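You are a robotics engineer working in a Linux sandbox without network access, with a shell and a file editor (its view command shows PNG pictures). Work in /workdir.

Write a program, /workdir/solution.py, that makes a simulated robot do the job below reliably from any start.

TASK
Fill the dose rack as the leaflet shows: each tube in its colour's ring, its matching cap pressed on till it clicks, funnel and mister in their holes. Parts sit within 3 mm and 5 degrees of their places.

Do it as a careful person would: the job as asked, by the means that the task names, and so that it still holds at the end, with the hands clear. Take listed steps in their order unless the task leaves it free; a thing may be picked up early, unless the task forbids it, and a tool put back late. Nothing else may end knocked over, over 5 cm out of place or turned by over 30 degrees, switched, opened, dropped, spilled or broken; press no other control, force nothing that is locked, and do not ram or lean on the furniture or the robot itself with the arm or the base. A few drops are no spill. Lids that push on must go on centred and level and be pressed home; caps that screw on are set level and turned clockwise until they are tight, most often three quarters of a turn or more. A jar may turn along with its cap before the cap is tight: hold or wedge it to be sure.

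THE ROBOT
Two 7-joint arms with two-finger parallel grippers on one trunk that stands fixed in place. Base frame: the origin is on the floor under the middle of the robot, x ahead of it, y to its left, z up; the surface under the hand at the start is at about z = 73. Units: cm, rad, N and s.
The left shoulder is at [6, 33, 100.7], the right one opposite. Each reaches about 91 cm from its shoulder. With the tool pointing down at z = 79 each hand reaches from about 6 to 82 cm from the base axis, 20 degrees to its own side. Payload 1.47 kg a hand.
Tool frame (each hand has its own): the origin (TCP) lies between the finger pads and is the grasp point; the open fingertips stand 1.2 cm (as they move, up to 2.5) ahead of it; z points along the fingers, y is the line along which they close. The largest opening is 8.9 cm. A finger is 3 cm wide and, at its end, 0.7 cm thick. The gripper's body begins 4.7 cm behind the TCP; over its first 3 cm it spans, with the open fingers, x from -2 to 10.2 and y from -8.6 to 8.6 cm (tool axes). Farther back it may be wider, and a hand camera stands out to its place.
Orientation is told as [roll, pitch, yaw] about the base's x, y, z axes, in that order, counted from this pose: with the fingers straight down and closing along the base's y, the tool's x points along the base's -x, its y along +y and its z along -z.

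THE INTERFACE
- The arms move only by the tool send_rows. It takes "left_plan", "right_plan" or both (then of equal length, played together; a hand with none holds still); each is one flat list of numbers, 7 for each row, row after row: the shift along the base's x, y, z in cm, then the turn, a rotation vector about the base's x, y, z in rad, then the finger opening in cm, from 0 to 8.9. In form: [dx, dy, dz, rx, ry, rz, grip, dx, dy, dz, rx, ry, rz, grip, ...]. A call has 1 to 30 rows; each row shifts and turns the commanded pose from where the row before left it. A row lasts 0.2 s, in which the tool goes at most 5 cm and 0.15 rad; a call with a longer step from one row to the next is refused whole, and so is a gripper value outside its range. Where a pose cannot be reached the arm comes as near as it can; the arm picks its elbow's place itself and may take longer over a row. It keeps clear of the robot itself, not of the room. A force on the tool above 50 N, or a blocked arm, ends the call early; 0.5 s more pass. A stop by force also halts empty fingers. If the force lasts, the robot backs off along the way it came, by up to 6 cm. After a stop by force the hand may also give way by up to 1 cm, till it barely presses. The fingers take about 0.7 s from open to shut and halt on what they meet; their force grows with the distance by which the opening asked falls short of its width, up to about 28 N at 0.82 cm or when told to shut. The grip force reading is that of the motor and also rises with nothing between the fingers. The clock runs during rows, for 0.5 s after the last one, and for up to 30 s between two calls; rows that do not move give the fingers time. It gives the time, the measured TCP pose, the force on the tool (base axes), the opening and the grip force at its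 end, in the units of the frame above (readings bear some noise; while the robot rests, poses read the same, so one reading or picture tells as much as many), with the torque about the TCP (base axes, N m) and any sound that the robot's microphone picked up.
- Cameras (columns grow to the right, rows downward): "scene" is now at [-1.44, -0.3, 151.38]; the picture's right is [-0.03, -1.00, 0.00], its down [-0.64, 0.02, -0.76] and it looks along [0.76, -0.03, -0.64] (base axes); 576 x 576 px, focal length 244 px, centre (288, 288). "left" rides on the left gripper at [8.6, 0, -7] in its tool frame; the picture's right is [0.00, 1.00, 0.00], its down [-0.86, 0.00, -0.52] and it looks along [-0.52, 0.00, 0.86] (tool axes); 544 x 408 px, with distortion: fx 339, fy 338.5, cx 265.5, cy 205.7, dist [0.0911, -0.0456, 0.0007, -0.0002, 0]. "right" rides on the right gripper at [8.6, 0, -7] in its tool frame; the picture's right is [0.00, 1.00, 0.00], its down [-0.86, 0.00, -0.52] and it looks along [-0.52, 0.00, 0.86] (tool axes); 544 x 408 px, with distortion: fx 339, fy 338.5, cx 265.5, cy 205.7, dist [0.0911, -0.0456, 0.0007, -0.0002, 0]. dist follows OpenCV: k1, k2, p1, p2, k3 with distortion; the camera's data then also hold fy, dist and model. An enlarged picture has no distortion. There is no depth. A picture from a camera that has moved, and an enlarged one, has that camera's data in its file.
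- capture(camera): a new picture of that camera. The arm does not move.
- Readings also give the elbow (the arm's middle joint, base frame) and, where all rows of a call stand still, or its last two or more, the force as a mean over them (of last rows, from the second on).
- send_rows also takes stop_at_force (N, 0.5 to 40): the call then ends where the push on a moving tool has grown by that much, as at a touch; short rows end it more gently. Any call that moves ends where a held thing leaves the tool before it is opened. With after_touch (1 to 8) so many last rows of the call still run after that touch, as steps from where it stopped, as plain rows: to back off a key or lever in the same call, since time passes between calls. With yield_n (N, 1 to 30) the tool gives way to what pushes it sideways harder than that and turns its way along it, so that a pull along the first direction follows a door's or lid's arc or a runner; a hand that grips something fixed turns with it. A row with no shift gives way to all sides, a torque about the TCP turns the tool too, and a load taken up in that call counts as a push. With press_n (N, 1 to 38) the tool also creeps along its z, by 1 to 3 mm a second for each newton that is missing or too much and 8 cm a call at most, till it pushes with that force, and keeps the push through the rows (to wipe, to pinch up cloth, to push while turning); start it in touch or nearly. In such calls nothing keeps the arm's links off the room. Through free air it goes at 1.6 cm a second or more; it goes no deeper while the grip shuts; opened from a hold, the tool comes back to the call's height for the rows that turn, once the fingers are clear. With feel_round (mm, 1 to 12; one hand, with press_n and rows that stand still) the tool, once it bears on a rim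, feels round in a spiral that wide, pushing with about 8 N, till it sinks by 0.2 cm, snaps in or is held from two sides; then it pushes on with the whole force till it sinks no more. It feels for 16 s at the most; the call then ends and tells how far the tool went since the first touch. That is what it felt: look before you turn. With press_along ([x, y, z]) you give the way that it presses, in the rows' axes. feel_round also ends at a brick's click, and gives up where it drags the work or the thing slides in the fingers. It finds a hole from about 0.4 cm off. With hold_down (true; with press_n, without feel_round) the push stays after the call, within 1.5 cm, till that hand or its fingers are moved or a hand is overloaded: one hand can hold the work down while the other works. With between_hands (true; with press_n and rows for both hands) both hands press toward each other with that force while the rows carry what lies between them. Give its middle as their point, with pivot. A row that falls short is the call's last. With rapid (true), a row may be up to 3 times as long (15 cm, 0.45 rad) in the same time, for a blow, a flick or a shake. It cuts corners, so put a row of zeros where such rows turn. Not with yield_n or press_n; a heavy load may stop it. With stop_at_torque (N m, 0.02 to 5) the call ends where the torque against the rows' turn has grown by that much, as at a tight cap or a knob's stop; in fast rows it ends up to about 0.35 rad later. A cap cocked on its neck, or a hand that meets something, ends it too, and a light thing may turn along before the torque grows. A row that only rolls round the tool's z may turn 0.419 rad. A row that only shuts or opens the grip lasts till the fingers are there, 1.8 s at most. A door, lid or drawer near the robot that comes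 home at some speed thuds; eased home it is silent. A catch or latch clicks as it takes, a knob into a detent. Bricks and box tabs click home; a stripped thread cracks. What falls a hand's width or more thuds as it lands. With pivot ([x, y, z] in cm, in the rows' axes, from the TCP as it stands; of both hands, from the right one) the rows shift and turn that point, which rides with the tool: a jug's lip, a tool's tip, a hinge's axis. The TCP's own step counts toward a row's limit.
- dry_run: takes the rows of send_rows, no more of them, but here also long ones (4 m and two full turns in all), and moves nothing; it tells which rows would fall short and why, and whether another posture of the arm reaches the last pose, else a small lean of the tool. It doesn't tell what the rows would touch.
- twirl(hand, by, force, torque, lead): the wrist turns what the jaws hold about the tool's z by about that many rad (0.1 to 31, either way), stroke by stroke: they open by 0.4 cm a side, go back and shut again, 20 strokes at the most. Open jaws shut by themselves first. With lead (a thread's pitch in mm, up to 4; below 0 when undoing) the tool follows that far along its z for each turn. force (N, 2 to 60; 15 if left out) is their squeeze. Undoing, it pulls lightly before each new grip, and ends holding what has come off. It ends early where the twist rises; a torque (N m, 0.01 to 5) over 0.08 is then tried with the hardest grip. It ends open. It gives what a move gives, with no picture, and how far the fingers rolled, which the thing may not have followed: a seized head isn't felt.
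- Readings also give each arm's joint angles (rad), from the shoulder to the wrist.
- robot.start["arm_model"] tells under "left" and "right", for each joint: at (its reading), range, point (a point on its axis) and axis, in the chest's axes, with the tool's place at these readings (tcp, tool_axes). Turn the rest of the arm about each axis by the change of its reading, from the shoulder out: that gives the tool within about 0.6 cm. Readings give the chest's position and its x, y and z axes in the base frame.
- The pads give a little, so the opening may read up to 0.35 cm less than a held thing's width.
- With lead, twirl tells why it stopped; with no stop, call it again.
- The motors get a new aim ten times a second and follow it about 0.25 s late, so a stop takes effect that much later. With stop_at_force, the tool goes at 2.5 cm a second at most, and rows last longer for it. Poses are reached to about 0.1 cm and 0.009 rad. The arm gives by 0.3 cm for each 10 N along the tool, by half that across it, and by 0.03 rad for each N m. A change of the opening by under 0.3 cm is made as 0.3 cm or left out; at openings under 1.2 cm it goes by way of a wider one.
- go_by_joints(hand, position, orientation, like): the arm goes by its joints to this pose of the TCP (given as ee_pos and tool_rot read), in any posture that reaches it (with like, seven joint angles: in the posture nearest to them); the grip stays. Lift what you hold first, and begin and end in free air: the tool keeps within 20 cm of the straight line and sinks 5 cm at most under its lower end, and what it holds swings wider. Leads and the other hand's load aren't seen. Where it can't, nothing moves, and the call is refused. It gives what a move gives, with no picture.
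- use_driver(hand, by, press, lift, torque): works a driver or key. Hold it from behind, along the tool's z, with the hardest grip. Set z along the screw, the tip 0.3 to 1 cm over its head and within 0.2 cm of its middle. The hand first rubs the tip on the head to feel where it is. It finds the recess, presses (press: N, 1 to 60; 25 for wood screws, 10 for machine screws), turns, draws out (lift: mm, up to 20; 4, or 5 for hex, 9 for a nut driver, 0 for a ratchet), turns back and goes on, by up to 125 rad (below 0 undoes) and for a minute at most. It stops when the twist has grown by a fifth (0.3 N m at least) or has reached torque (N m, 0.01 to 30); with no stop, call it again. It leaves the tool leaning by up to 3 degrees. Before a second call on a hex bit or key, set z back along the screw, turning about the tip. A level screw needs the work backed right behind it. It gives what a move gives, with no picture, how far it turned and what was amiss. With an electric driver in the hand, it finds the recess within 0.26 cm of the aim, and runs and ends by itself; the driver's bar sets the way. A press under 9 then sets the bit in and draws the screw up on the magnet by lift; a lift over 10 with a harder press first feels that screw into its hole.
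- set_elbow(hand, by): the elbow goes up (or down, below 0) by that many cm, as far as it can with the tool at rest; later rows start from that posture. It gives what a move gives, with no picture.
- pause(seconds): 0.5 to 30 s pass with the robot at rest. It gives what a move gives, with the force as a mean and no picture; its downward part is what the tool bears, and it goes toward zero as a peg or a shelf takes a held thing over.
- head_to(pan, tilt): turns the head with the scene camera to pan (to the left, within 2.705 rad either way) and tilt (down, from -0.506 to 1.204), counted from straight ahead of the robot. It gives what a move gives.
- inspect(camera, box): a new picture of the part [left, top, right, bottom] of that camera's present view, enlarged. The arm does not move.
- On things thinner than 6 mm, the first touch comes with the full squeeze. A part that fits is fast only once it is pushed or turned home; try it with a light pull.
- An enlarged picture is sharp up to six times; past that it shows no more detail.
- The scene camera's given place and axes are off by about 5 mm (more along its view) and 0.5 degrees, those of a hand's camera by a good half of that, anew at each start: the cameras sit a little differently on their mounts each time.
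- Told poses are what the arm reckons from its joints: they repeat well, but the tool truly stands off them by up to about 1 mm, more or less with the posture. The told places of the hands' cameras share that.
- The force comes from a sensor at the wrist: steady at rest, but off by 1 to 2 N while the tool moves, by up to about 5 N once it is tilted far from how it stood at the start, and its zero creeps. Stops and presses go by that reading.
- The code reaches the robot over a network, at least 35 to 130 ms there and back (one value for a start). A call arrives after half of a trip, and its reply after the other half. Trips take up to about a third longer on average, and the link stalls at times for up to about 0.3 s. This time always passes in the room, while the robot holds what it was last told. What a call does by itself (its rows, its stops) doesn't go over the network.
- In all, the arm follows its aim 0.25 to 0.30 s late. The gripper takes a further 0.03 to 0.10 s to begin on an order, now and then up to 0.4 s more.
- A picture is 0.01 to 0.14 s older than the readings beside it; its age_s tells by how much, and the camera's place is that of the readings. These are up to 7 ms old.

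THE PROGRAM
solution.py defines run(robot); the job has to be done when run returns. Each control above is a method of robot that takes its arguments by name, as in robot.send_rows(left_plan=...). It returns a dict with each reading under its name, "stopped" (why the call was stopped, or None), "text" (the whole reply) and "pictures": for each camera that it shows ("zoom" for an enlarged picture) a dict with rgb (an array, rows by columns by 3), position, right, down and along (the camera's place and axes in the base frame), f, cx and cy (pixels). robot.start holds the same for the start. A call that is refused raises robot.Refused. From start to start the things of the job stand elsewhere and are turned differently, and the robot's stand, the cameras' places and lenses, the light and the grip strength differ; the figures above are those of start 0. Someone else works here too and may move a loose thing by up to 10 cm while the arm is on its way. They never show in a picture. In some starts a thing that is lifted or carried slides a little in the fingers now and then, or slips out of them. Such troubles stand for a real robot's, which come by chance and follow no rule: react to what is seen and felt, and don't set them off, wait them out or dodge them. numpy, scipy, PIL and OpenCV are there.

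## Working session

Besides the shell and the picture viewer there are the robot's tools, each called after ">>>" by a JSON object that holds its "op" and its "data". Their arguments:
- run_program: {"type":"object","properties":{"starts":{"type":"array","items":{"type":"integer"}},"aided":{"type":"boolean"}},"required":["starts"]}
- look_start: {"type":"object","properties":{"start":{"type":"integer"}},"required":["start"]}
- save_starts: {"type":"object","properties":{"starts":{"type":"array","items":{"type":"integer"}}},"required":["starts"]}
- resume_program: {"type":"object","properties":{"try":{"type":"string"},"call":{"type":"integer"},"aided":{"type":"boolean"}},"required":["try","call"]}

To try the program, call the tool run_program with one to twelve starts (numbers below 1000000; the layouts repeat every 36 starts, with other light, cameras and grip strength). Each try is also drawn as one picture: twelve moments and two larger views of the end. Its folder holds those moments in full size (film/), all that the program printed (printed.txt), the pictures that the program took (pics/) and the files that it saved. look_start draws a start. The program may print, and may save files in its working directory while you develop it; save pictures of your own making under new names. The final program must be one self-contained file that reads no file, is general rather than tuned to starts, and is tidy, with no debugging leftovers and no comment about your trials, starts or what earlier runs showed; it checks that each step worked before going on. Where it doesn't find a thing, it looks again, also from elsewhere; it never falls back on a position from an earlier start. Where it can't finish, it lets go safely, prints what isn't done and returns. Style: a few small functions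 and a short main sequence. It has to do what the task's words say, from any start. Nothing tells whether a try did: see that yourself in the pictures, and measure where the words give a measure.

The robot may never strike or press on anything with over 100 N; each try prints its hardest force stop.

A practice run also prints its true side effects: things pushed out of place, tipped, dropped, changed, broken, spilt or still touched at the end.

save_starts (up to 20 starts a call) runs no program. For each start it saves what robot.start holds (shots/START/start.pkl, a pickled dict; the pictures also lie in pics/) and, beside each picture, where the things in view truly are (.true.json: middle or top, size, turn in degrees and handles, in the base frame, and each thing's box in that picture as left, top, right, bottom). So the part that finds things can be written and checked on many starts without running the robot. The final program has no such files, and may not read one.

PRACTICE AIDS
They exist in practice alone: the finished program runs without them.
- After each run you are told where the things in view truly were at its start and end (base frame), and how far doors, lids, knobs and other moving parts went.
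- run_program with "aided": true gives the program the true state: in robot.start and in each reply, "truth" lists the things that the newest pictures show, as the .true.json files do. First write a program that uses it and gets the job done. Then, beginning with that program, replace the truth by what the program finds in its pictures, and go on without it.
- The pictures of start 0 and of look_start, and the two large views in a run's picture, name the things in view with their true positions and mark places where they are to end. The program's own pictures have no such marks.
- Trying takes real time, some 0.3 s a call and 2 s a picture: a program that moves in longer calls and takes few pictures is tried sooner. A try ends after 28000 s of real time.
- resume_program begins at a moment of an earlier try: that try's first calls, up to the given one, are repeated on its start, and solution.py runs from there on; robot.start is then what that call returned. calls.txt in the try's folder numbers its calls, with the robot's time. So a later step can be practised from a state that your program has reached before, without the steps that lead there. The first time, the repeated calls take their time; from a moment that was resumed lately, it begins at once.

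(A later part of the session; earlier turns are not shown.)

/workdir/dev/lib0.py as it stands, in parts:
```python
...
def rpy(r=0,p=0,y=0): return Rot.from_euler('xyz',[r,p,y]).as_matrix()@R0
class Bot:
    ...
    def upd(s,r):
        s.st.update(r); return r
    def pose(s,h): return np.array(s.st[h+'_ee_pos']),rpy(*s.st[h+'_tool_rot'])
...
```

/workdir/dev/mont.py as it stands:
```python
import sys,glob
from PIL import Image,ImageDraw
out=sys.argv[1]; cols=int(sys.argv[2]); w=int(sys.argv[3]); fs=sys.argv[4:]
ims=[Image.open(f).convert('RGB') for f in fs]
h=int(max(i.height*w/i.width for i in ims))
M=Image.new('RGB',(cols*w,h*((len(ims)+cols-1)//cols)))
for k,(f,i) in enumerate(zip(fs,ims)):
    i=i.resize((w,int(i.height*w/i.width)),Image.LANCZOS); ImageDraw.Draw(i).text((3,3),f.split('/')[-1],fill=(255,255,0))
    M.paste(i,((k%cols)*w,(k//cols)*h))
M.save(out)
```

>>> {"op": "run_program", "data": {"starts": [0], "aided": true}}

```text
start 0: the program ran to its end; ended at 50 s after 51 calls; force stops 0; side effects: none; picture: runs/006_start0/film.png
truly, at the start (base frame, cm): walnut dose rack middle [61.5, -7.5, 75.7], turned -90.0 degrees; red dose tube middle [75.4, -21.3, 78.2], turned -72.0 degrees; yellow dose tube middle [79.8, 4.7, 78.2], turned 69.0 degrees; blue dose tube middle [71.2, -29.6, 78.2], turned -8.0 degrees; pink dose tube middle [73.1, -9.5, 78.2], turned 144.0 degrees; green dose tube middle [70.5, 37.7, 77.2], turned 19.0 degrees; purple dose tube middle [80.8, -30.4, 78.2], turned 17.0 degrees; orange dose tube middle [63.2, -29.4, 78.2], turned 104.0 degrees; white dose tube middle [67.9, 17.5, 78.2], turned 9.0 degrees; bean funnel middle [63.1, -44.7, 76.8], turned -113.0 degrees; bean mister middle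 [77.2, 22.3, 77.8], turned -73.0 degrees; red tube cap middle [50.5, 6.8, 75.0], turned -96.0 degrees; yellow tube cap middle [54.2, -29.0, 75.0], turned -90.0 degrees; blue tube cap middle [48.4, 21.9, 74.1], turned 37.0 degrees; pink tube cap middle [61.7, -36.5, 75.0], turned -90.0 degrees; green tube cap middle [47.4, -39.1, 74.0], turned 97.0 degrees
truly, at the end (base frame, cm): walnut dose rack middle [61.5, -7.5, 75.7], turned -90.0 degrees; red dose tube middle [75.4, -21.3, 78.2], turned -72.0 degrees; yellow dose tube middle [79.8, 4.7, 78.2], turned 69.0 degrees; blue dose tube middle [71.2, -29.6, 78.2], turned -8.0 degrees; pink dose tube middle [73.1, -9.5, 78.2], turned 144.0 degrees; green dose tube middle [70.5, 37.7, 77.2], turned 19.0 degrees; purple dose tube middle [80.8, -30.4, 78.2], turned 17.0 degrees; orange dose tube middle [64.6, -7.2, 79.5], turned 105.0 degrees; white dose tube middle [67.9, 17.5, 78.2], turned 9.0 degrees; bean mister middle [77.2, 22.3, 77.8], turned -73.0 degrees; red tube cap middle [50.5, 6.8, 75.0], turned -96.0 degrees; yellow tube cap middle [64.6, -7.2, 84.0], turned -89.0 degrees; blue tube cap middle [48.4, 21.9, 74.1], turned 37.0 degrees; purple tube cap middle [61.3, 25.1, 75.0], turned -83.0 degrees; orange tube cap middle [53.4, 30.2, 75.0], turned -79.0 degrees; dose parts board middle [66.0, -7.5, 74.1], turned -90.0 degrees
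e force on the tool changed by as much as was asked; the commanded pose now lies on the row's line, as far along as the tool got
    stopped in row 10 (right hand): the force on the tool changed by as much as was asked; the commanded pose now lies on the row's line, as far along as the tool got ["stopped in row 10 (right hand): the force on the tool changed by as much as was asked; the commanded pose now lies on the row's line, as far along as the tool got"]
touch right 37.4 [64.51, -7.18, 86.04] [-0.005, -0.004, -0.295] F [0.5, -0.3, 1.5] o 3.89 27.4
   TRUE [([64.5, -7.2, 84.1], 0, [83.1, 85.2])]
   TRUE [([64.6, -7.2, 79.5], 1, [75.3, 83.7])]
    None []
step right 38.4 [64.56, -7.2, 86.02] [-0.005, -0.004, -0.295] F [0.7, -0.3, 3.3] o 3.89 28.1
   TRUE [([64.5, -7.2, 84.1], 0, [83.1, 85.1])]
    None []
step right 39.2 [64.55, -7.19, 86.01] [-0.003, -0.005, -0.295] F [0.4, -0.6, 4.5] o 3.89 27.8
   TRUE [([64.5, -7.2, 84.1], 0, [83.1, 85.1])]
    None []
step right 40.0 [64.56, -7.19, 86.02] [-0.003, -0.005, -0.295] F [0.1, -0.3, 5.6] o 3.89 27.5
   TRUE [([64.5, -7.2, 84.1], 0, [83.1, 85.1])]
    None []
step right 40.9 [64.61, -7.17, 86.02] [-0.001, -0.005, -0.295] F [-0.3, -0.8, 8.2] o 3.89 27.7
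   TRUE [([64.6, -7.1, 84.1], 0, [83.1, 85.1])]
    None []
step right 41.8 [64.6, -7.15, 86.01] [-0.002, -0.007, -0.295] F [-0.1, -0.7, 9.5] o 3.89 27.9
   TRUE [([64.6, -7.1, 84.1], 0, [83.1, 85.1])]
    None []
step right 42.6 [64.67, -7.18, 85.99] [0.0, -0.009, -0.295] F [-0.8, -0.7, 11.8] o 3.89 28.1
   TRUE [([64.6, -7.1, 84.1], 0, [83.1, 85.1])]
    None ['heard: snap']
step right 43.4 [64.67, -7.2, 85.9] [-0.003, -0.007, -0.295] F [-1.6, -2.0, 12.9] o 3.89 27.8
   TRUE [([64.6, -7.2, 84.0], 0, [83.0, 85.0])]
    None []
step right 44.3 [64.67, -7.19, 85.9] [-0.003, -0.007, -0.295] F [-3.0, -2.3, 15.2] o 3.89 27.4
   TRUE [([64.6, -7.1, 84.0], 0, [83.0, 85.0])]
    None []
step right 45.1 [64.68, -7.19, 85.9] [-0.003, -0.007, -0.295] F [-3.7, -2.6, 16.5] o 3.89 27.4
   TRUE [([64.6, -7.1, 84.0], 0, [83.0, 85.0])]
    None []
step right 46.0 [64.7, -7.18, 85.9] [-0.003, -0.009, -0.295] F [-5.2, -3.2, 19.3] o 3.89 27.4
   TRUE [([64.7, -7.1, 84.0], 0, [83.0, 85.0])]
   TRUE [([64.7, -7.1, 84.0], 0, [83.0, 85.0])]
   TRUE [([64.6, -7.2, 79.5], 0, [75.3, 83.7])]
 right 46.9 [64.67, -7.2, 85.9] [-0.003, -0.009, -0.295] F [0.0, -1.0, 8.2] o 3.84 28.0
    None []
   TRUE [([64.6, -7.2, 84.0], 0, [83.0, 85.0])]
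   TRUE [([64.6, -7.2, 79.5], 0, [75.3, 83.7])]
```

```bash
cd /workdir; d=$(ls -d runs/* | tail -1); cut -c1-200 $d/printed.txt;  python3 dev/mont.py mine/m.png 4 480 $(ls $d/pics/*.png | grep -v /000_)
```

```text
 right 3.0 [63.26, -29.39, 91.97] [0.0, -0.001, -1.571] F [0.1, 0.0, -0.1] o 5.48 0.1
zero right 3.9 [63.19, -29.42, 92.02] [0.002, -0.001, -1.569] F [-0.3, 0.0, 0.0] o 5.48 0.0
zero right 4.7 [63.19, -29.42, 92.02] [0.002, -0.001, -1.569] F [-0.3, -0.3, 0.0] o 5.48 0.1
zero right 5.6 [63.19, -29.42, 92.02] [0.002, -0.001, -1.569] F [-0.2, -0.2, -0.2] o 5.48 0.1
+.03 right 6.4 [63.19, -29.42, 92.02] [0.002, -0.001, -1.569] F [-0.4, -0.1, -0.2] o 5.48 0.0
+.03 right 7.3 [63.19, -29.42, 92.02] [0.002, -0.001, -1.569] F [-0.2, 0.0, 0.1] o 5.48 0.2
+.03 right 8.1 [63.29, -29.42, 92.01] [0.002, -0.001, -1.569] F [-0.4, -0.3, -0.1] o 5.48 0.1
+.03 right 9.0 [63.28, -29.44, 92.01] [0.002, -0.001, -1.569] F [-0.3, -0.4, -0.1] o 5.48 0.0
 right 11.2 [63.11, -29.34, 82.36] [-0.002, -0.001, -1.571] F [0.0, -0.1, 0.0] o 5.48 0.1
    None []
grip right 12.2 [63.14, -29.4, 82.46] [-0.002, 0.004, -1.571] F [-0.1, 0.0, 1.9] o 3.59 28.1
 right 13.6 [63.16, -29.36, 92.94] [0.0, -0.001, -1.571] F [-0.8, 0.2, -0.9] o 3.59 27.6
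 right 17.3 [64.57, -7.3, 87.53] [0.0, 0.0, -1.569] F [-0.1, -0.1, -0.6] o 3.59 27.9
   TRUE [([64.6, -7.3, 83.3], 1, [79.0, 87.5])]
stopped stopped in row 12 (right hand): the force on the tool changed by as much as was asked; the commanded pose now lies on the row's line, as far along as the tool got
    stopped in row 12 (right hand): the force on the tool changed by as much as was asked; the commanded pose now lies on the row's line, as far along as the tool got ["stopped in row 12 (right hand):
in right 20.4 [64.52, -7.22, 83.78] [0.0, 0.0, -1.569] F [-0.2, 0.1, 0.6] o 3.59 28.3
   TRUE [([64.5, -7.2, 79.5], 1, [75.3, 83.8])]
    None []
   TRUE [([64.6, -7.2, 79.5], 0, [75.3, 83.7])]
 right 28.2 [54.29, -28.91, 76.9] [-0.002, -0.003, -0.302] F [-0.2, 0.2, 0.0] o 5.52 0.1
    None []
grip right 29.2 [54.26, -28.9, 76.89] [-0.002, -0.003, -0.3] F [0.2, 0.0, 0.2] o 3.89 27.7
 right 34.6 [64.47, -7.19, 88.0] [-0.005, -0.002, -0.295] F [0.1, 0.0, -0.1] o 3.89 28.0
   TRUE [([64.4, -7.2, 86.1], 0, [85.1, 87.1])]
stopped stopped in row 10 (right hand): the force on the tool changed by as much as was asked; the commanded pose now lies on the row's line, as far along as the tool got
    stopped in row 10 (right hand): the force on the tool changed by as much as was asked; the commanded pose now lies on the row's line, as far along as the tool got ["stopped in row 10 (right hand):
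touch right 37.4 [64.51, -7.18, 86.04] [-0.005, -0.004, -0.295] F [0.5, -0.3, 1.5] o 3.89 27.4
   TRUE [([64.5, -7.2, 84.1], 0, [83.1, 85.2])]
   TRUE [([64.6, -7.2, 79.5], 1, [75.3, 83.7])]
    None []
step right 38.4 [64.56, -7.2, 86.02] [-0.005, -0.004, -0.295] F [0.7, -0.3, 3.3] o 3.89 28.1
   TRUE [([64.5, -7.2, 84.1], 0, [83.1, 85.1])]
    None []
step right 39.2 [64.55, -7.19, 86.01] [-0.003, -0.005, -0.295] F [0.4, -0.6, 4.5] o 3.89 27.8
   TRUE [([64.5, -7.2, 84.1], 0, [83.1, 85.1])]
    None []
step right 40.0 [64.56, -7.19, 86.02] [-0.003, -0.005, -0.295] F [0.1, -0.3, 5.6] o 3.89 27.5
   TRUE [([64.5, -7.2, 84.1], 0, [83.1, 85.1])]
    None []
step right 40.9 [64.61, -7.17, 86.02] [-0.001, -0.005, -0.295] F [-0.3, -0.8, 8.2] o 3.89 27.7
   TRUE [([64.6, -7.1, 84.1], 0, [83.1, 85.1])]
    None []
step right 41.8 [64.6, -7.15, 86.01] [-0.002, -0.007, -0.295] F [-0.1, -0.7, 9.5] o 3.89 27.9
   TRUE [([64.6, -7.1, 84.1], 0, [83.1, 85.1])]
    None []
step right 42.6 [64.67, -7.18, 85.99] [0.0, -0.009, -0.295] F [-0.8, -0.7, 11.8] o 3.89 28.1
   TRUE [([64.6, -7.1, 84.1], 0, [83.1, 85.1])]
    None ['heard: snap']
step right 43.4 [64.67, -7.2, 85.9] [-0.003, -0.007, -0.295] F [-1.6, -2.0, 12.9] o 3.89 27.8
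   TRUE [([64.6, -7.2, 84.0], 0, [83.0, 85.0])]
    None []
step right 44.3 [64.67, -7.19, 85.9] [-0.003, -0.007, -0.295] F [-3.0, -2.3, 15.2] o 3.89 27.4
   TRUE [([64.6, -7.1, 84.0], 0, [83.0, 85.0])]
    None []
step right 45.1 [64.68, -7.19, 85.9] [-0.003, -0.007, -0.295] F [-3.7, -2.6, 16.5] o 3.89 27.4
   TRUE [([64.6, -7.1, 84.0], 0, [83.0, 85.0])]
    None []
step right 46.0 [64.7, -7.18, 85.9] [-0.003, -0.009, -0.295] F [-5.2, -3.2, 19.3] o 3.89 27.4
   TRUE [([64.7, -7.1, 84.0], 0, [83.0, 85.0])]
   TRUE [([64.7, -7.1, 84.0], 0, [83.0, 85.0])]
   TRUE [([64.6, -7.2, 79.5], 0, [75.3, 83.7])]
 right 46.9 [64.67, -7.2, 85.9] [-0.003, -0.009, -0.295] F [0.0, -1.0, 8.2] o 3.84 28.0
    None []
   TRUE [([64.6, -7.2, 84.0], 0, [83.0, 85.0])]
   TRUE [([64.6, -7.2, 79.5], 0, [75.3, 83.7])]
```

View /workdir/mine/m.png

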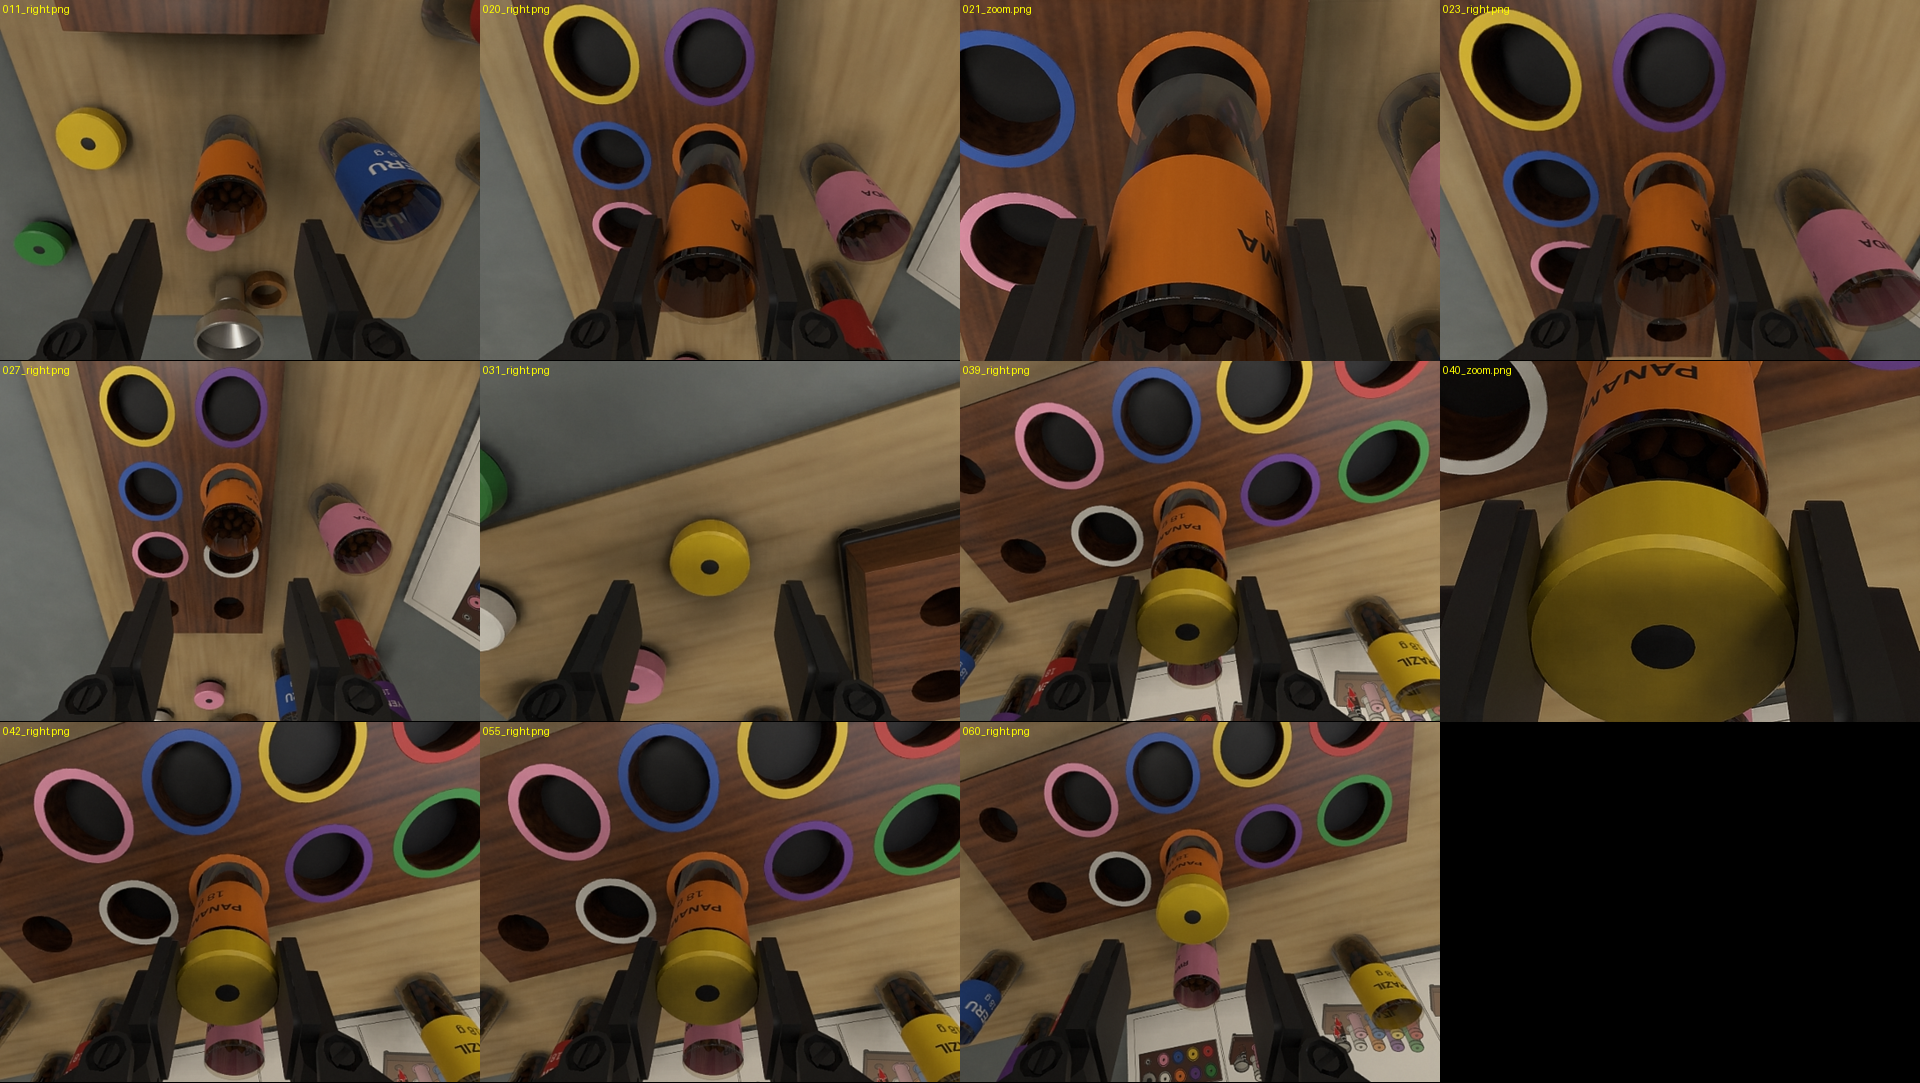

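```bash
cd /workdir
cat dev/lib0.py > solution.py; cat >> solution.py <<'E'
def run(robot):
    b=Bot(robot); plans={}
    n=14
    for h,s in(('left',1),('right',-1)):
        p,R=b.pose(h); d=np.array([28,52*s,103])-p
        rv=Rot.from_matrix(rpy(0,0,s*1.8)@R.T).as_rotvec()
        plans[h+'_plan']=[float(x) for x in [*(d/n),*(rv/n),8.9]]*n
    b.upd(robot.send_rows(**plans))
    b.upd(robot.head_to(pan=0,tilt=.85))
    L=[robot.inspect(camera='scene',box=[x,218,x+140,358])['pictures']['zoom'] for x in(98,218,338)]
    L.append(robot.capture(camera='scene')['pictures']['scene'])
    pickle.dump((L,{k:v for k,v in b.st.items() if k!='pictures'}),open('survey.pkl','wb'))
E
```

```text
(no output)
```

>>> {"op": "run_program", "data": {"starts": [36,37,38,39,40,41,42,43,44,45,46,47]}}

```text
start 36: the program ran to its end; ended at 5 s after 6 calls; force stops 0; side effects: none; picture: runs/007_start36/film.png
truly, at the start (base frame, cm): walnut dose rack middle [61.5, -7.5, 75.7], turned -90.0 degrees; red dose tube middle [75.4, -21.3, 78.2], turned -72.0 degrees; yellow dose tube middle [79.8, 4.7, 78.2], turned 69.0 degrees; blue dose tube middle [71.2, -29.6, 78.2], turned -8.0 degrees; pink dose tube middle [73.1, -9.5, 78.2], turned 144.0 degrees; green dose tube middle [70.5, 37.7, 77.2], turned 19.0 degrees; purple dose tube middle [80.8, -30.4, 78.2], turned 17.0 degrees; orange dose tube middle [63.2, -29.4, 78.2], turned 104.0 degrees; white dose tube middle [67.9, 17.5, 78.2], turned 9.0 degrees; bean funnel middle [63.1, -44.7, 76.8], turned -113.0 degrees; bean mister middle [77.2, 22.3, 77.8], turned -73.0 degrees; red tube cap middle [50.5, 6.8, 75.0], turned -96.0 degrees; yellow tube cap middle [54.2, -29.0, 75.0], turned -90.0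 degrees; blue tube cap middle [48.4, 21.9, 74.1], turned 37.0 degrees; pink tube cap middle [61.7, -36.5, 75.0], turned -90.0 degrees; green tube cap middle [47.4, -39.1, 74.0], turned 97.0 degrees
truly, at the end (base frame, cm): walnut dose rack middle [61.5, -7.5, 75.7], turned -90.0 degrees; red dose tube middle [75.4, -21.3, 78.2], turned -72.0 degrees; yellow dose tube middle [79.8, 4.7, 78.2], turned 69.0 degrees; blue dose tube middle [71.2, -29.6, 78.2], turned -8.0 degrees; pink dose tube middle [73.1, -9.5, 78.2], turned 144.0 degrees; green dose tube middle [70.5, 37.7, 77.2], turned 19.0 degrees; purple dose tube middle [80.8, -30.4, 78.2], turned 17.0 degrees; orange dose tube middle [63.2, -29.4, 78.2], turned 104.0 degrees; white dose tube middle [67.9, 17.5, 78.2], turned 9.0 degrees; bean funnel middle [63.1, -44.7, 76.8], turned -113.0 degrees; bean mister middle [77.2, 22.3, 77.8], turned -73.0 degrees; red tube cap middle [50.5, 6.8, 75.0], turned -96.0 degrees; yellow tube cap middle [54.2, -29.0, 75.0], turned -90.0 degrees; blue tube cap middle [48.4, 21.9, 74.1], turned 37.0 degrees; pink tube cap middle [61.7, -36.5, 75.0], turned -90.0 degrees; green tube cap middle [47.4, -39.1, 74.0], turned 97.0 degrees

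start 37: the program ran to its end; ended at 5 s after 6 calls; force stops 0; side effects: none; picture: runs/007_start37/film.png
truly, at the start (base frame, cm): walnut dose rack middle [54.8, -6.8, 75.3], turned 174.0 degrees; red dose tube middle [76.3, -11.4, 78.2], turned -72.0 degrees; yellow dose tube middle [73.4, 13.7, 78.2], turned 32.0 degrees; blue dose tube middle [77.5, -26.5, 78.2], turned -90.0 degrees; pink dose tube middle [66.1, 24.0, 78.2], turned 18.0 degrees; green dose tube middle [74.0, 37.2, 78.2], turned 173.0 degrees; purple dose tube middle [75.2, -17.1, 78.2], turned 77.0 degrees; orange dose tube middle [66.0, -20.7, 78.2], turned -96.0 degrees; white dose tube middle [69.9, 42.5, 78.2], turned -11.0 degrees; bean funnel middle [78.2, -34.7, 76.8], turned 145.0 degrees; bean mister middle [85.8, 36.7, 74.1], turned -92.0 degrees; red tube cap middle [56.8, 43.9, 75.0], turned -11.0 degrees; yellow tube cap middle [58.8, -35.3, 75.0], turned -1.0 degrees; blue tube cap middle [45.3, 26.2, 74.0], turned 78.0 degrees; pink tube cap middle [50.7, -32.7, 75.0], turned 127.0 degrees; green tube cap middle [60.0, -21.0, 75.0], turned 76.0 degrees
truly, at the end (base frame, cm): walnut dose rack middle [54.8, -6.8, 75.3], turned 174.0 degrees; red dose tube middle [76.3, -11.4, 78.2], turned -72.0 degrees; yellow dose tube middle [73.4, 13.7, 78.2], turned 32.0 degrees; blue dose tube middle [77.5, -26.5, 78.2], turned -90.0 degrees; pink dose tube middle [66.1, 24.0, 78.2], turned 18.0 degrees; green dose tube middle [74.0, 37.2, 78.2], turned 173.0 degrees; purple dose tube middle [75.2, -17.1, 78.2], turned 77.0 degrees; orange dose tube middle [66.0, -20.7, 78.2], turned -96.0 degrees; white dose tube middle [69.9, 42.5, 78.2], turned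 -11.0 degrees; bean funnel middle [78.2, -34.7, 76.8], turned 145.0 degrees; bean mister middle [85.8, 36.7, 74.1], turned -92.0 degrees; red tube cap middle [56.8, 43.9, 75.0], turned -11.0 degrees; yellow tube cap middle [58.8, -35.3, 75.0], turned -1.0 degrees; blue tube cap middle [45.3, 26.2, 74.0], turned 78.0 degrees; pink tube cap middle [50.7, -32.7, 75.0], turned 127.0 degrees; green tube cap middle [60.0, -21.0, 75.0], turned 76.0 degrees

start 38: the program ran to its end; ended at 5 s after 6 calls; force stops 0; side effects: none; picture: runs/007_start38/film.png
truly, at the start (base frame, cm): walnut dose rack middle [51.5, -22.5, 75.3], turned 0.0 degrees; red dose tube middle [61.7, -35.1, 78.2], turned 20.0 degrees; yellow dose tube middle [70.2, 5.8, 78.2], turned 87.0 degrees; blue dose tube middle [72.5, -41.5, 78.2], turned -90.0 degrees; pink dose tube middle [61.0, -5.6, 78.2], turned 33.0 degrees; green dose tube middle [65.9, 25.4, 78.2], turned 14.0 degrees; purple dose tube middle [70.9, -29.0, 78.2], turned 83.0 degrees; orange dose tube middle [72.9, -23.5, 78.2], turned -95.0 degrees; white dose tube middle [75.5, 21.7, 78.2], turned -179.0 degrees; bean funnel middle [52.4, -57.1, 75.1], turned -60.0 degrees; bean mister middle [73.6, 15.0, 77.8], turned 127.0 degrees; red tube cap middle [46.3, 8.5, 75.0], turned 17.0 degrees; yellow tube cap middle [40.2, -39.8, 74.0], turned -156.0 degrees; blue tube cap middle [39.9, 12.7, 74.0], turned -116.0 degrees; pink tube cap middle [45.8, -46.8, 75.0], turned 59.0 degrees; green tube cap middle [55.5, -32.9, 75.0], turned -172.0 degrees
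truly, at the end (base frame, cm): walnut dose rack middle [51.5, -22.5, 75.3], turned 0.0 degrees; red dose tube middle [61.7, -35.1, 78.2], turned 20.0 degrees; yellow dose tube middle [70.2, 5.8, 78.2], turned 87.0 degrees; blue dose tube middle [72.5, -41.5, 78.2], turned -90.0 degrees; pink dose tube middle [61.0, -5.6, 78.2], turned 33.0 degrees; green dose tube middle [65.9, 25.4, 78.2], turned 14.0 degrees; purple dose tube middle [70.9, -29.0, 78.2], turned 83.0 degrees; orange dose tube middle [72.9, -23.5, 78.2], turned -95.0 degrees; white dose tube middle [75.5, 21.7, 78.2], turned -179.0 degrees; bean funnel middle [52.4, -57.1, 75.1], turned -60.0 degrees; bean mister middle [73.6, 15.0, 77.8], turned 127.0 degrees; red tube cap middle [46.3, 8.5, 75.0], turned 17.0 degrees; yellow tube cap middle [40.2, -39.8, 74.0], turned -156.0 degrees; blue tube cap middle [39.9, 12.7, 74.0], turned -116.0 degrees; pink tube cap middle [45.8, -46.8, 75.0], turned 59.0 degrees; green tube cap middle [55.5, -32.9, 75.0], turned -172.0 degrees

start 39: the program ran to its end; ended at 5 s after 6 calls; force stops 0; side effects: none; picture: runs/007_start39/film.png
truly, at the start (base frame, cm): walnut dose rack middle [56.5, -2.5, 75.7], turned -90.0 degrees; red dose tube middle [62.9, -30.2, 78.2], turned 102.0 degrees; yellow dose tube middle [73.9, -0.9, 78.2], turned 179.0 degrees; blue dose tube middle [61.4, -22.8, 78.2], turned -159.0 degrees; pink dose tube middle [72.6, 4.3, 78.2], turned -83.0 degrees; green dose tube middle [66.4, 39.2, 78.2], turned 173.0 degrees; purple dose tube middle [75.2, -21.8, 78.2], turned -178.0 degrees; orange dose tube middle [71.4, -15.1, 78.2], turned 106.0 degrees; white dose tube middle [69.6, 26.5, 78.2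], turned 150.0 degrees; bean funnel middle [70.9, -39.3, 76.8], turned 162.0 degrees; bean mister middle [61.5, 43.9, 76.8], turned 109.0 degrees; red tube cap middle [47.1, 36.2, 75.0], turned 0.0 degrees; yellow tube cap middle [50.4, -39.3, 75.0], turned 153.0 degrees; blue tube cap middle [55.8, 34.8, 75.0], turned -8.0 degrees; pink tube cap middle [48.7, -30.4, 75.0], turned -128.0 degrees; green tube cap middle [41.5, -37.8, 74.0], turned 146.0 degrees
truly, at the end (base frame, cm): walnut dose rack middle [56.5, -2.5, 75.7], turned -90.0 degrees; red dose tube middle [62.9, -30.2, 78.2], turned 102.0 degrees; yellow dose tube middle [73.9, -0.9, 78.2], turned 179.0 degrees; blue dose tube middle [61.4, -22.8, 78.2], turned -159.0 degrees; pink dose tube middle [72.6, 4.3, 78.2], turned -83.0 degrees; green dose tube middle [66.4, 39.2, 78.2], turned 173.0 degrees; purple dose tube middle [75.2, -21.8, 78.2], turned -178.0 degrees; orange dose tube middle [71.4, -15.1, 78.2], turned 106.0 degrees; white dose tube middle [69.6, 26.5, 78.2], turned 150.0 degrees; bean funnel middle [70.9, -39.3, 76.8], turned 162.0 degrees; bean mister middle [61.5, 43.9, 76.8], turned 109.0 degrees; red tube cap middle [47.1, 36.2, 75.0], turned 0.0 degrees; yellow tube cap middle [50.4, -39.3, 75.0], turned 153.0 degrees; blue tube cap middle [55.8, 34.8, 75.0], turned -8.0 degrees; pink tube cap middle [48.7, -30.4, 75.0], turned -128.0 degrees; green tube cap middle [41.5, -37.8, 74.0], turned 146.0 degrees

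start 40: the program ran to its end; ended at 5 s after 6 calls; force stops 0; side effects: none; picture: runs/007_start40/film.png
truly, at the start (base frame, cm): walnut dose rack middle [59.7, -14.7, 75.4], turned -163.0 degrees; red dose tube middle [67.6, -38.8, 78.2], turned 0.0 degrees; yellow dose tube middle [76.4, 2.4, 78.2], turned 81.0 degrees; blue dose tube middle [80.4, -39.5, 78.2], turned -114.0 degrees; pink dose tube middle [75.9, 10.1, 78.2], turned -175.0 degrees; green dose tube middle [65.4, 13.3, 78.2], turned -124.0 degrees; purple dose tube middle [74.8, -30.8, 78.2], turned -121.0 degrees; orange dose tube middle [62.1, -35.7, 78.2], turned -55.0 degrees; white dose tube middle [69.1, 32.7, 77.2], turned 170.0 degrees; bean funnel middle [69.6, -50.9, 76.8], turned -177.0 degrees; bean mister middle [75.8, 33.8, 74.1], turned -179.0 degrees; red tube cap middle [61.8, 1.8, 75.0], turned -74.0 degrees; yellow tube cap middle [55.9, -47.6, 75.0], turned 34.0 degrees; blue tube cap middle [45.0, 19.6, 74.0], turned 4.0 degrees; pink tube cap middle [61.7, -41.5, 75.0], turned -90.0 degrees; green tube cap middle [47.7, -43.0, 74.0], turned -23.0 degrees
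truly, at the end (base frame, cm): walnut dose rack middle [59.7, -14.7, 75.4], turned -163.0 degrees; yellow dose tube middle [76.4, 2.4, 78.2], turned 81.0 degrees; blue dose tube middle [80.4, -39.5, 78.2], turned -114.0 degrees; pink dose tube middle [75.9, 10.1, 78.2], turned -175.0 degrees; green dose tube middle [65.4, 13.3, 78.2], turned -124.0 degrees; purple dose tube middle [74.8, -30.8, 78.2], turned -121.0 degrees; white dose tube middle [69.1, 32.7, 77.2], turned 170.0 degrees; bean mister middle [75.8, 33.8, 74.1], turned -179.0 degrees; red tube cap middle [61.8, 1.8, 75.0], turned -74.0 degrees; yellow tube cap middle [55.9, -47.6, 75.0], turned 34.0 degrees; blue tube cap middle [45.0, 19.6, 74.0], turned 4.0 degrees; pink tube cap middle [61.7, -41.5, 75.0], turned -90.0 degrees; green tube cap middle [47.7, -43.0, 74.0], turned -23.0 degrees; purple tube cap middle [46.9, 12.5, 74.0], turned -4.0 degrees; orange tube cap middle [52.5, 6.2, 75.0], turned -120.0 degrees; red towel middle [39.5, 70.0, 74.9], its own corners [[41.6, 72.3, 73.1], [45.9, 60.0, 73.2], [41.8, 59.3, 73.1], [29.5, 76.0, 73.1]], 32% lying open

start 41: the program ran to its end; ended at 5 s after 6 calls; force stops 0; side effects: none; picture: runs/007_start41/film.png
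truly, at the start (base frame, cm): walnut dose rack middle [56.5, 2.5, 75.7], turned -90.0 degrees; red dose tube middle [71.1, -17.1, 78.2], turned 126.0 degrees; yellow dose tube middle [70.4, -2.1, 78.2], turned 170.0 degrees; blue dose tube middle [82.4, -23.1, 74.8], turned -2.0 degrees; pink dose tube middle [72.1, 11.6, 78.2], turned 141.0 degrees; green dose tube middle [65.0, 48.4, 77.2], turned -171.0 degrees; purple dose tube middle [81.6, -17.5, 74.8], turned 86.0 degrees; orange dose tube middle [72.2, -9.8, 78.2], turned -72.0 degrees; white dose tube middle [63.2, 35.0, 78.2], turned -136.0 degrees; bean funnel middle [66.0, -37.7, 76.8], turned 60.0 degrees; bean mister middle [63.6, 42.5, 77.8], turned -37.0 degrees; red tube cap middle [46.3, 36.0, 75.0], turned 158.0 degrees; yellow tube cap middle [39.9, -17.5, 74.0], turned 113.0 degrees; blue tube cap middle [52.5, 37.4, 75.0], turned -93.0 degrees; pink tube cap middle [54.3, -35.3, 75.0], turned 50.0 degrees; green tube cap middle [46.9, -18.7, 75.0], turned -84.0 degrees
truly, at the end (base frame, cm): walnut dose rack middle [56.5, 2.5, 75.7], turned -90.0 degrees; red dose tube middle [71.1, -17.1, 78.2], turned 126.0 degrees; yellow dose tube middle [70.4, -2.1, 78.2], turned 170.0 degrees; blue dose tube middle [82.4, -23.1, 74.8], turned -2.0 degrees; pink dose tube middle [72.1, 11.6, 78.2], turned 141.0 degrees; green dose tube middle [65.0, 48.4, 77.2], turned -171.0 degrees; purple dose tube middle [81.6, -17.5, 74.8], turned 86.0 degrees; orange dose tube middle [72.2, -9.8, 78.2], turned -72.0 degrees; white dose tube middle [63.2, 35.0, 78.2], turned -136.0 degrees; bean mister middle [63.6, 42.5, 77.8], turned -37.0 degrees; red tube cap middle [46.3, 36.0, 75.0], turned 158.0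 degrees; yellow tube cap middle [39.9, -17.5, 74.0], turned 113.0 degrees; blue tube cap middle [52.5, 37.4, 75.0], turned -93.0 degrees; green tube cap middle [46.9, -18.7, 75.0], turned -84.0 degrees; purple tube cap middle [50.8, 26.6, 75.0], turned 100.0 degrees; orange tube cap middle [45.4, 16.9, 75.0], turned 25.0 degrees

start 42: the program ran to its end; ended at 6 s after 6 calls; force stops 0; side effects: none; picture: runs/007_start42/film.png
truly, at the start (base frame, cm): walnut dose rack middle [55.8, 6.8, 75.7], turned -85.0 degrees; red dose tube middle [69.7, -19.9, 78.2], turned -33.0 degrees; yellow dose tube middle [71.9, 6.6, 78.2], turned -76.0 degrees; blue dose tube middle [66.2, -26.1, 78.2], turned -138.0 degrees; pink dose tube middle [78.4, 7.4, 78.2], turned 139.0 degrees; green dose tube middle [70.6, 49.7, 74.8], turned -178.0 degrees; purple dose tube middle [77.8, -23.2, 78.2], turned -143.0 degrees; orange dose tube middle [75.2, -9.1, 78.2], turned -84.0 degrees; white dose tube middle [71.9, 34.2, 78.2], turned -17.0 degrees; bean funnel middle [74.8, -44.0, 75.1], turned -177.0 degrees; bean mister middle [77.9, 30.7, 77.8], turned 18.0 degrees; red tube cap middle [53.5, 41.5, 75.0], turned 127.0 degrees; yellow tube cap middle [47.8, -26.4, 74.0], turned 108.0 degrees; blue tube cap middle [46.8, 37.5, 74.0], turned -61.0 degrees; pink tube cap middle [57.2, -30.3, 75.0], turned 57.0 degrees; green tube cap middle [51.5, -20.1, 75.0], turned -155.0 degrees
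truly, at the end (base frame, cm): walnut dose rack middle [55.8, 6.8, 75.7], turned -85.0 degrees; red dose tube middle [69.7, -19.9, 78.2], turned -33.0 degrees; yellow dose tube middle [71.9, 6.6, 78.2], turned -76.0 degrees; blue dose tube middle [66.2, -26.1, 78.2], turned -138.0 degrees; pink dose tube middle [78.4, 7.4, 78.2], turned 139.0 degrees; green dose tube middle [70.6, 49.7, 74.8], turned -178.0 degrees; purple dose tube middle [77.8, -23.2, 78.2], turned -143.0 degrees; orange dose tube middle [75.2, -9.1, 78.2], turned -84.0 degrees; bean funnel middle [74.8, -44.0, 75.1], turned -177.0 degrees; bean mister middle [77.9, 30.7, 77.8], turned 18.0 degrees; red tube cap middle [53.5, 41.5, 75.0], turned 127.0 degrees; yellow tube cap middle [47.8, -26.4, 74.0], turned 108.0 degrees; blue tube cap middle [46.8, 37.5, 74.0], turned -61.0 degrees; pink tube cap middle [57.2, -30.3, 75.0], turned 57.0 degrees; green tube cap middle [51.5, -20.1, 75.0], turned -155.0 degrees; white tube cap middle [48.7, -33.8, 74.5], turned 154.0 degrees

start 43: the program ran to its end; ended at 5 s after 6 calls; force stops 0; side effects: none; picture: runs/007_start43/film.png
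truly, at the start (base frame, cm): walnut dose rack middle [56.5, 6.7, 75.4], turned -172.0 degrees; red dose tube middle [66.9, -13.4, 78.2], turned -126.0 degrees; yellow dose tube middle [74.7, 19.3, 78.2], turned -111.0 degrees; blue dose tube middle [58.0, -8.4, 78.2], turned -50.0 degrees; pink dose tube middle [65.7, 18.7, 78.2], turned 67.0 degrees; green dose tube middle [81.5, 37.5, 74.8], turned 93.0 degrees; purple dose tube middle [76.2, -18.5, 78.2], turned 28.0 degrees; orange dose tube middle [67.4, -25.2, 78.2], turned -121.0 degrees; white dose tube middle [70.5, 51.2, 74.8], turned 179.0 degrees; bean funnel middle [65.3, -38.9, 76.8], turned -118.0 degrees; bean mister middle [70.2, 29.5, 77.8], turned 126.0 degrees; red tube cap middle [49.6, 35.4, 75.0], turned -92.0 degrees; yellow tube cap middle [45.4, -20.3, 75.0], turned -31.0 degrees; blue tube cap middle [56.1, 40.8, 75.0], turned 75.0 degrees; pink tube cap middle [42.5, -28.4, 74.0], turned 98.0 degrees; green tube cap middle [49.2, -27.8, 75.0], turned 93.0 degrees
truly, at the end (base frame, cm): walnut dose rack middle [56.5, 6.7, 75.4], turned -172.0 degrees; red dose tube middle [66.9, -13.4, 78.2], turned -126.0 degrees; yellow dose tube middle [74.7, 19.3, 78.2], turned -111.0 degrees; blue dose tube middle [58.0, -8.4, 78.2], turned -50.0 degrees; pink dose tube middle [65.7, 18.7, 78.2], turned 67.0 degrees; green dose tube middle [81.5, 37.5, 74.8], turned 93.0 degrees; purple dose tube middle [76.2, -18.5, 78.2], turned 28.0 degrees; orange dose tube middle [67.4, -25.2, 78.2], turned -121.0 degrees; white dose tube middle [70.5, 51.2, 74.8], turned 179.0 degrees; bean funnel middle [65.3, -38.9, 76.8], turned -118.0 degrees; bean mister middle [70.2, 29.5, 77.8], turned 126.0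 degrees; red tube cap middle [49.6, 35.4, 75.0], turned -92.0 degrees; yellow tube cap middle [45.4, -20.3, 75.0], turned -31.0 degrees; blue tube cap middle [56.1, 40.8, 75.0], turned 75.0 degrees; pink tube cap middle [42.5, -28.4, 74.0], turned 98.0 degrees; green tube cap middle [49.2, -27.8, 75.0], turned 93.0 degrees

start 44: the program ran to its end; ended at 5 s after 6 calls; force stops 0; side effects: none; picture: runs/007_start44/film.png
truly, at the start (base frame, cm): walnut dose rack middle [56.5, -12.5, 75.7], turned -90.0 degrees; red dose tube middle [65.0, -41.5, 78.2], turned -90.0 degrees; yellow dose tube middle [73.1, -11.6, 78.2], turned 66.0 degrees; pink dose tube middle [68.3, 3.8, 78.2], turned 82.0 degrees; green dose tube middle [71.3, 20.2, 78.2], turned -171.0 degrees; purple dose tube middle [62.9, -32.0, 78.2], turned 54.0 degrees; orange dose tube middle [70.4, -22.5, 78.2], turned -21.0 degrees; white dose tube middle [64.3, 34.8, 74.8], turned -2.0 degrees; bean funnel middle [70.7, -53.9, 76.8], turned -83.0 degrees; bean mister middle [73.0, 24.7, 77.8], turned -5.0 degrees; red tube cap middle [54.7, 14.5, 75.0], turned -35.0 degrees; yellow tube cap middle [40.8, -34.0, 74.0], turned 125.0 degrees; blue tube cap middle [41.0, 4.4, 74.0], turned 126.0 degrees; pink tube cap middle [51.6, -48.5, 75.0], turned 157.0 degrees; green tube cap middle [51.1, -36.4, 75.0], turned -13.0 degrees; purple tube cap middle [42.0, 19.0, 74.0], turned -108.0 degrees
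truly, at the end (base frame, cm): walnut dose rack middle [56.5, -12.5, 75.7], turned -90.0 degrees; red dose tube middle [65.0, -41.5, 78.2], turned -90.0 degrees; yellow dose tube middle [73.1, -11.6, 78.2], turned 66.0 degrees; blue dose tube middle [75.7, -41.0, 78.2], turned -70.0 degrees; pink dose tube middle [68.3, 3.8, 78.2], turned 82.0 degrees; green dose tube middle [71.3, 20.2, 78.2], turned -171.0 degrees; purple dose tube middle [62.9, -32.0, 78.2], turned 54.0 degrees; orange dose tube middle [70.4, -22.5, 78.2], turned -21.0 degrees; white dose tube middle [64.3, 34.8, 74.8], turned -2.0 degrees; bean funnel middle [70.7, -53.9, 76.8], turned -83.0 degrees; bean mister middle [73.0, 24.7, 77.8], turned -5.0 degrees; red tube cap middle [54.7, 14.5, 75.0], turned -35.0 degrees; yellow tube cap middle [40.8, -34.0, 74.0], turned 125.0 degrees; blue tube cap middle [41.0, 4.4, 74.0], turned 126.0 degrees; pink tube cap middle [51.6, -48.5, 75.0], turned 157.0 degrees; green tube cap middle [51.1, -36.4, 75.0], turned -13.0 degrees

start 45: the program ran to its end; ended at 5 s after 6 calls; force stops 0; side effects: none; picture: runs/007_start45/film.png
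truly, at the start (base frame, cm): walnut dose rack middle [56.5, -7.5, 75.7], turned -90.0 degrees; red dose tube middle [70.3, -34.6, 78.2], turned 43.0 degrees; yellow dose tube middle [70.8, -14.6, 78.2], turned -174.0 degrees; blue dose tube middle [66.0, -19.7, 78.2], turned -90.0 degrees; pink dose tube middle [66.7, 12.8, 78.2], turned -173.0 degrees; green dose tube middle [62.8, 39.0, 77.2], turned -26.0 degrees; purple dose tube middle [76.5, -33.7, 78.2], turned 70.0 degrees; orange dose tube middle [62.6, -26.4, 78.2], turned 103.0 degrees; white dose tube middle [67.4, 32.0, 78.2], turned -41.0 degrees; bean funnel middle [76.0, -43.0, 76.8], turned -177.0 degrees; bean mister middle [65.4, 24.2, 77.8], turned 79.0 degrees; red tube cap middle [54.7, 27.4, 75.0], turned -122.0 degrees; yellow tube cap middle [42.6, -29.1, 74.0], turned -3.0 degrees; blue tube cap middle [45.1, 17.3, 75.0], turned -91.0 degrees; pink tube cap middle [54.5, -44.2, 75.0], turned 85.0 degrees; green tube cap middle [49.2, -31.3, 75.0], turned 84.0 degrees
truly, at the end (base frame, cm): walnut dose rack middle [56.5, -7.5, 75.7], turned -90.0 degrees; red dose tube middle [70.3, -34.6, 78.2], turned 43.0 degrees; yellow dose tube middle [70.8, -14.6, 78.2], turned -174.0 degrees; blue dose tube middle [66.0, -19.7, 78.2], turned -90.0 degrees; pink dose tube middle [66.7, 12.8, 78.2], turned -173.0 degrees; green dose tube middle [62.8, 39.0, 77.2], turned -26.0 degrees; purple dose tube middle [76.5, -33.7, 78.2], turned 70.0 degrees; orange dose tube middle [62.6, -26.4, 78.2], turned 103.0 degrees; white dose tube middle [67.4, 32.0, 78.2], turned -41.0 degrees; bean funnel middle [76.0, -43.0, 76.8], turned -177.0 degrees; bean mister middle [65.4, 24.2, 77.8], turned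 79.0 degrees; red tube cap middle [54.7, 27.4, 75.0], turned -122.0 degrees; yellow tube cap middle [42.6, -29.1, 74.0], turned -3.0 degrees; blue tube cap middle [45.1, 17.3, 75.0], turned -91.0 degrees; pink tube cap middle [54.5, -44.2, 75.0], turned 85.0 degrees; green tube cap middle [49.2, -31.3, 75.0], turned 84.0 degrees

start 46: the program ran to its end; ended at 5 s after 6 calls; force stops 0; side effects: none; picture: runs/007_start46/film.png
truly, at the start (base frame, cm): walnut dose rack middle [51.4, -13.8, 75.7], turned 47.0 degrees; red dose tube middle [68.0, -41.5, 78.2], turned 99.0 degrees; yellow dose tube middle [70.9, -4.8, 78.2], turned -146.0 degrees; blue dose tube middle [73.8, -41.3, 78.2], turned 83.0 degrees; pink dose tube middle [72.4, 10.6, 78.2], turned -111.0 degrees; green dose tube middle [74.2, 27.8, 78.2], turned -67.0 degrees; purple dose tube middle [74.8, -31.0, 78.2], turned 166.0 degrees; orange dose tube middle [64.0, -35.5, 78.2], turned 0.0 degrees; white dose tube middle [65.3, 28.4, 78.2], turned -80.0 degrees; bean funnel middle [59.1, -52.6, 76.8], turned 118.0 degrees; bean mister middle [80.5, 20.6, 76.8], turned -123.0 degrees; red tube cap middle [55.8, 26.1, 75.0], turned -156.0 degrees; yellow tube cap middle [42.0, -35.3, 74.0], turned -95.0 degrees; blue tube cap middle [41.7, 11.2, 74.0], turned -68.0 degrees; pink tube cap middle [51.2, -42.1, 75.0], turned 2.0 degrees; green tube cap middle [56.7, -34.0, 75.0], turned -90.0 degrees
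truly, at the end (base frame, cm): walnut dose rack middle [51.4, -13.8, 75.7], turned 47.0 degrees; red dose tube middle [68.0, -41.5, 78.2], turned 99.0 degrees; yellow dose tube middle [70.9, -4.8, 78.2], turned -146.0 degrees; blue dose tube middle [73.8, -41.3, 78.2], turned 83.0 degrees; pink dose tube middle [72.4, 10.6, 78.2], turned -111.0 degrees; green dose tube middle [74.2, 27.8, 78.2], turned -67.0 degrees; purple dose tube middle [74.8, -31.0, 78.2], turned 166.0 degrees; orange dose tube middle [64.0, -35.5, 78.2], turned 0.0 degrees; white dose tube middle [65.3, 28.4, 78.2], turned -80.0 degrees; bean funnel middle [59.1, -52.6, 76.8], turned 118.0 degrees; bean mister middle [80.5, 20.6, 76.8], turned -123.0 degrees; red tube cap middle [55.8, 26.1, 75.0], turned -156.0 degrees; yellow tube cap middle [42.0, -35.3, 74.0], turned -95.0 degrees; blue tube cap middle [41.7, 11.2, 74.0], turned -68.0 degrees; pink tube cap middle [51.2, -42.1, 75.0], turned 2.0 degrees; green tube cap middle [56.7, -34.0, 75.0], turned -90.0 degrees

start 47: the program ran to its end; ended at 5 s after 6 calls; force stops 0; side effects: none; picture: runs/007_start47/film.png
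truly, at the start (base frame, cm): walnut dose rack middle [56.5, 2.5, 75.7], turned -90.0 degrees; red dose tube middle [72.3, -25.6, 78.2], turned -139.0 degrees; yellow dose tube middle [71.8, 26.7, 78.2], turned -156.0 degrees; blue dose tube middle [67.4, -12.1, 78.2], turned -3.0 degrees; pink dose tube middle [74.4, 4.3, 78.2], turned 85.0 degrees; green dose tube middle [73.2, 36.9, 78.2], turned -154.0 degrees; purple dose tube middle [68.7, -19.6, 78.2], turned 2.0 degrees; orange dose tube middle [62.0, -25.9, 78.2], turned 10.0 degrees; white dose tube middle [66.9, 43.8, 78.2], turned -132.0 degrees; bean funnel middle [73.8, -36.9, 76.8], turned -135.0 degrees; bean mister middle [60.9, 36.5, 77.8], turned -15.0 degrees; red tube cap middle [41.0, 32.4, 74.0], turned -120.0 degrees; yellow tube cap middle [45.5, -33.6, 75.0], turned 156.0 degrees; blue tube cap middle [55.0, 34.6, 75.0], turned -115.0 degrees; pink tube cap middle [51.7, -26.4, 75.0], turned -165.0 degrees; green tube cap middle [56.7, -19.0, 75.0], turned -90.0 degrees
truly, at the end (base frame, cm): walnut dose rack middle [56.5, 2.5, 75.7], turned -90.0 degrees; red dose tube middle [72.3, -25.6, 78.2], turned -139.0 degrees; yellow dose tube middle [71.8, 26.7, 78.2], turned -156.0 degrees; blue dose tube middle [67.4, -12.1, 78.2], turned -3.0 degrees; pink dose tube middle [74.4, 4.3, 78.2], turned 85.0 degrees; green dose tube middle [73.2, 36.9, 78.2], turned -154.0 degrees; purple dose tube middle [68.7, -19.6, 78.2], turned 2.0 degrees; orange dose tube middle [62.0, -25.9, 78.2], turned 10.0 degrees; white dose tube middle [66.9, 43.8, 78.2], turned -132.0 degrees; bean funnel middle [73.8, -36.9, 76.8], turned -135.0 degrees; bean mister middle [60.9, 36.5, 77.8], turned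 -15.0 degrees; red tube cap middle [41.0, 32.4, 74.0], turned -120.0 degrees; yellow tube cap middle [45.5, -33.6, 75.0], turned 156.0 degrees; blue tube cap middle [55.0, 34.6, 75.0], turned -115.0 degrees; pink tube cap middle [51.7, -26.4, 75.0], turned -165.0 degrees; green tube cap middle [56.7, -19.0, 75.0], turned -90.0 degrees
```

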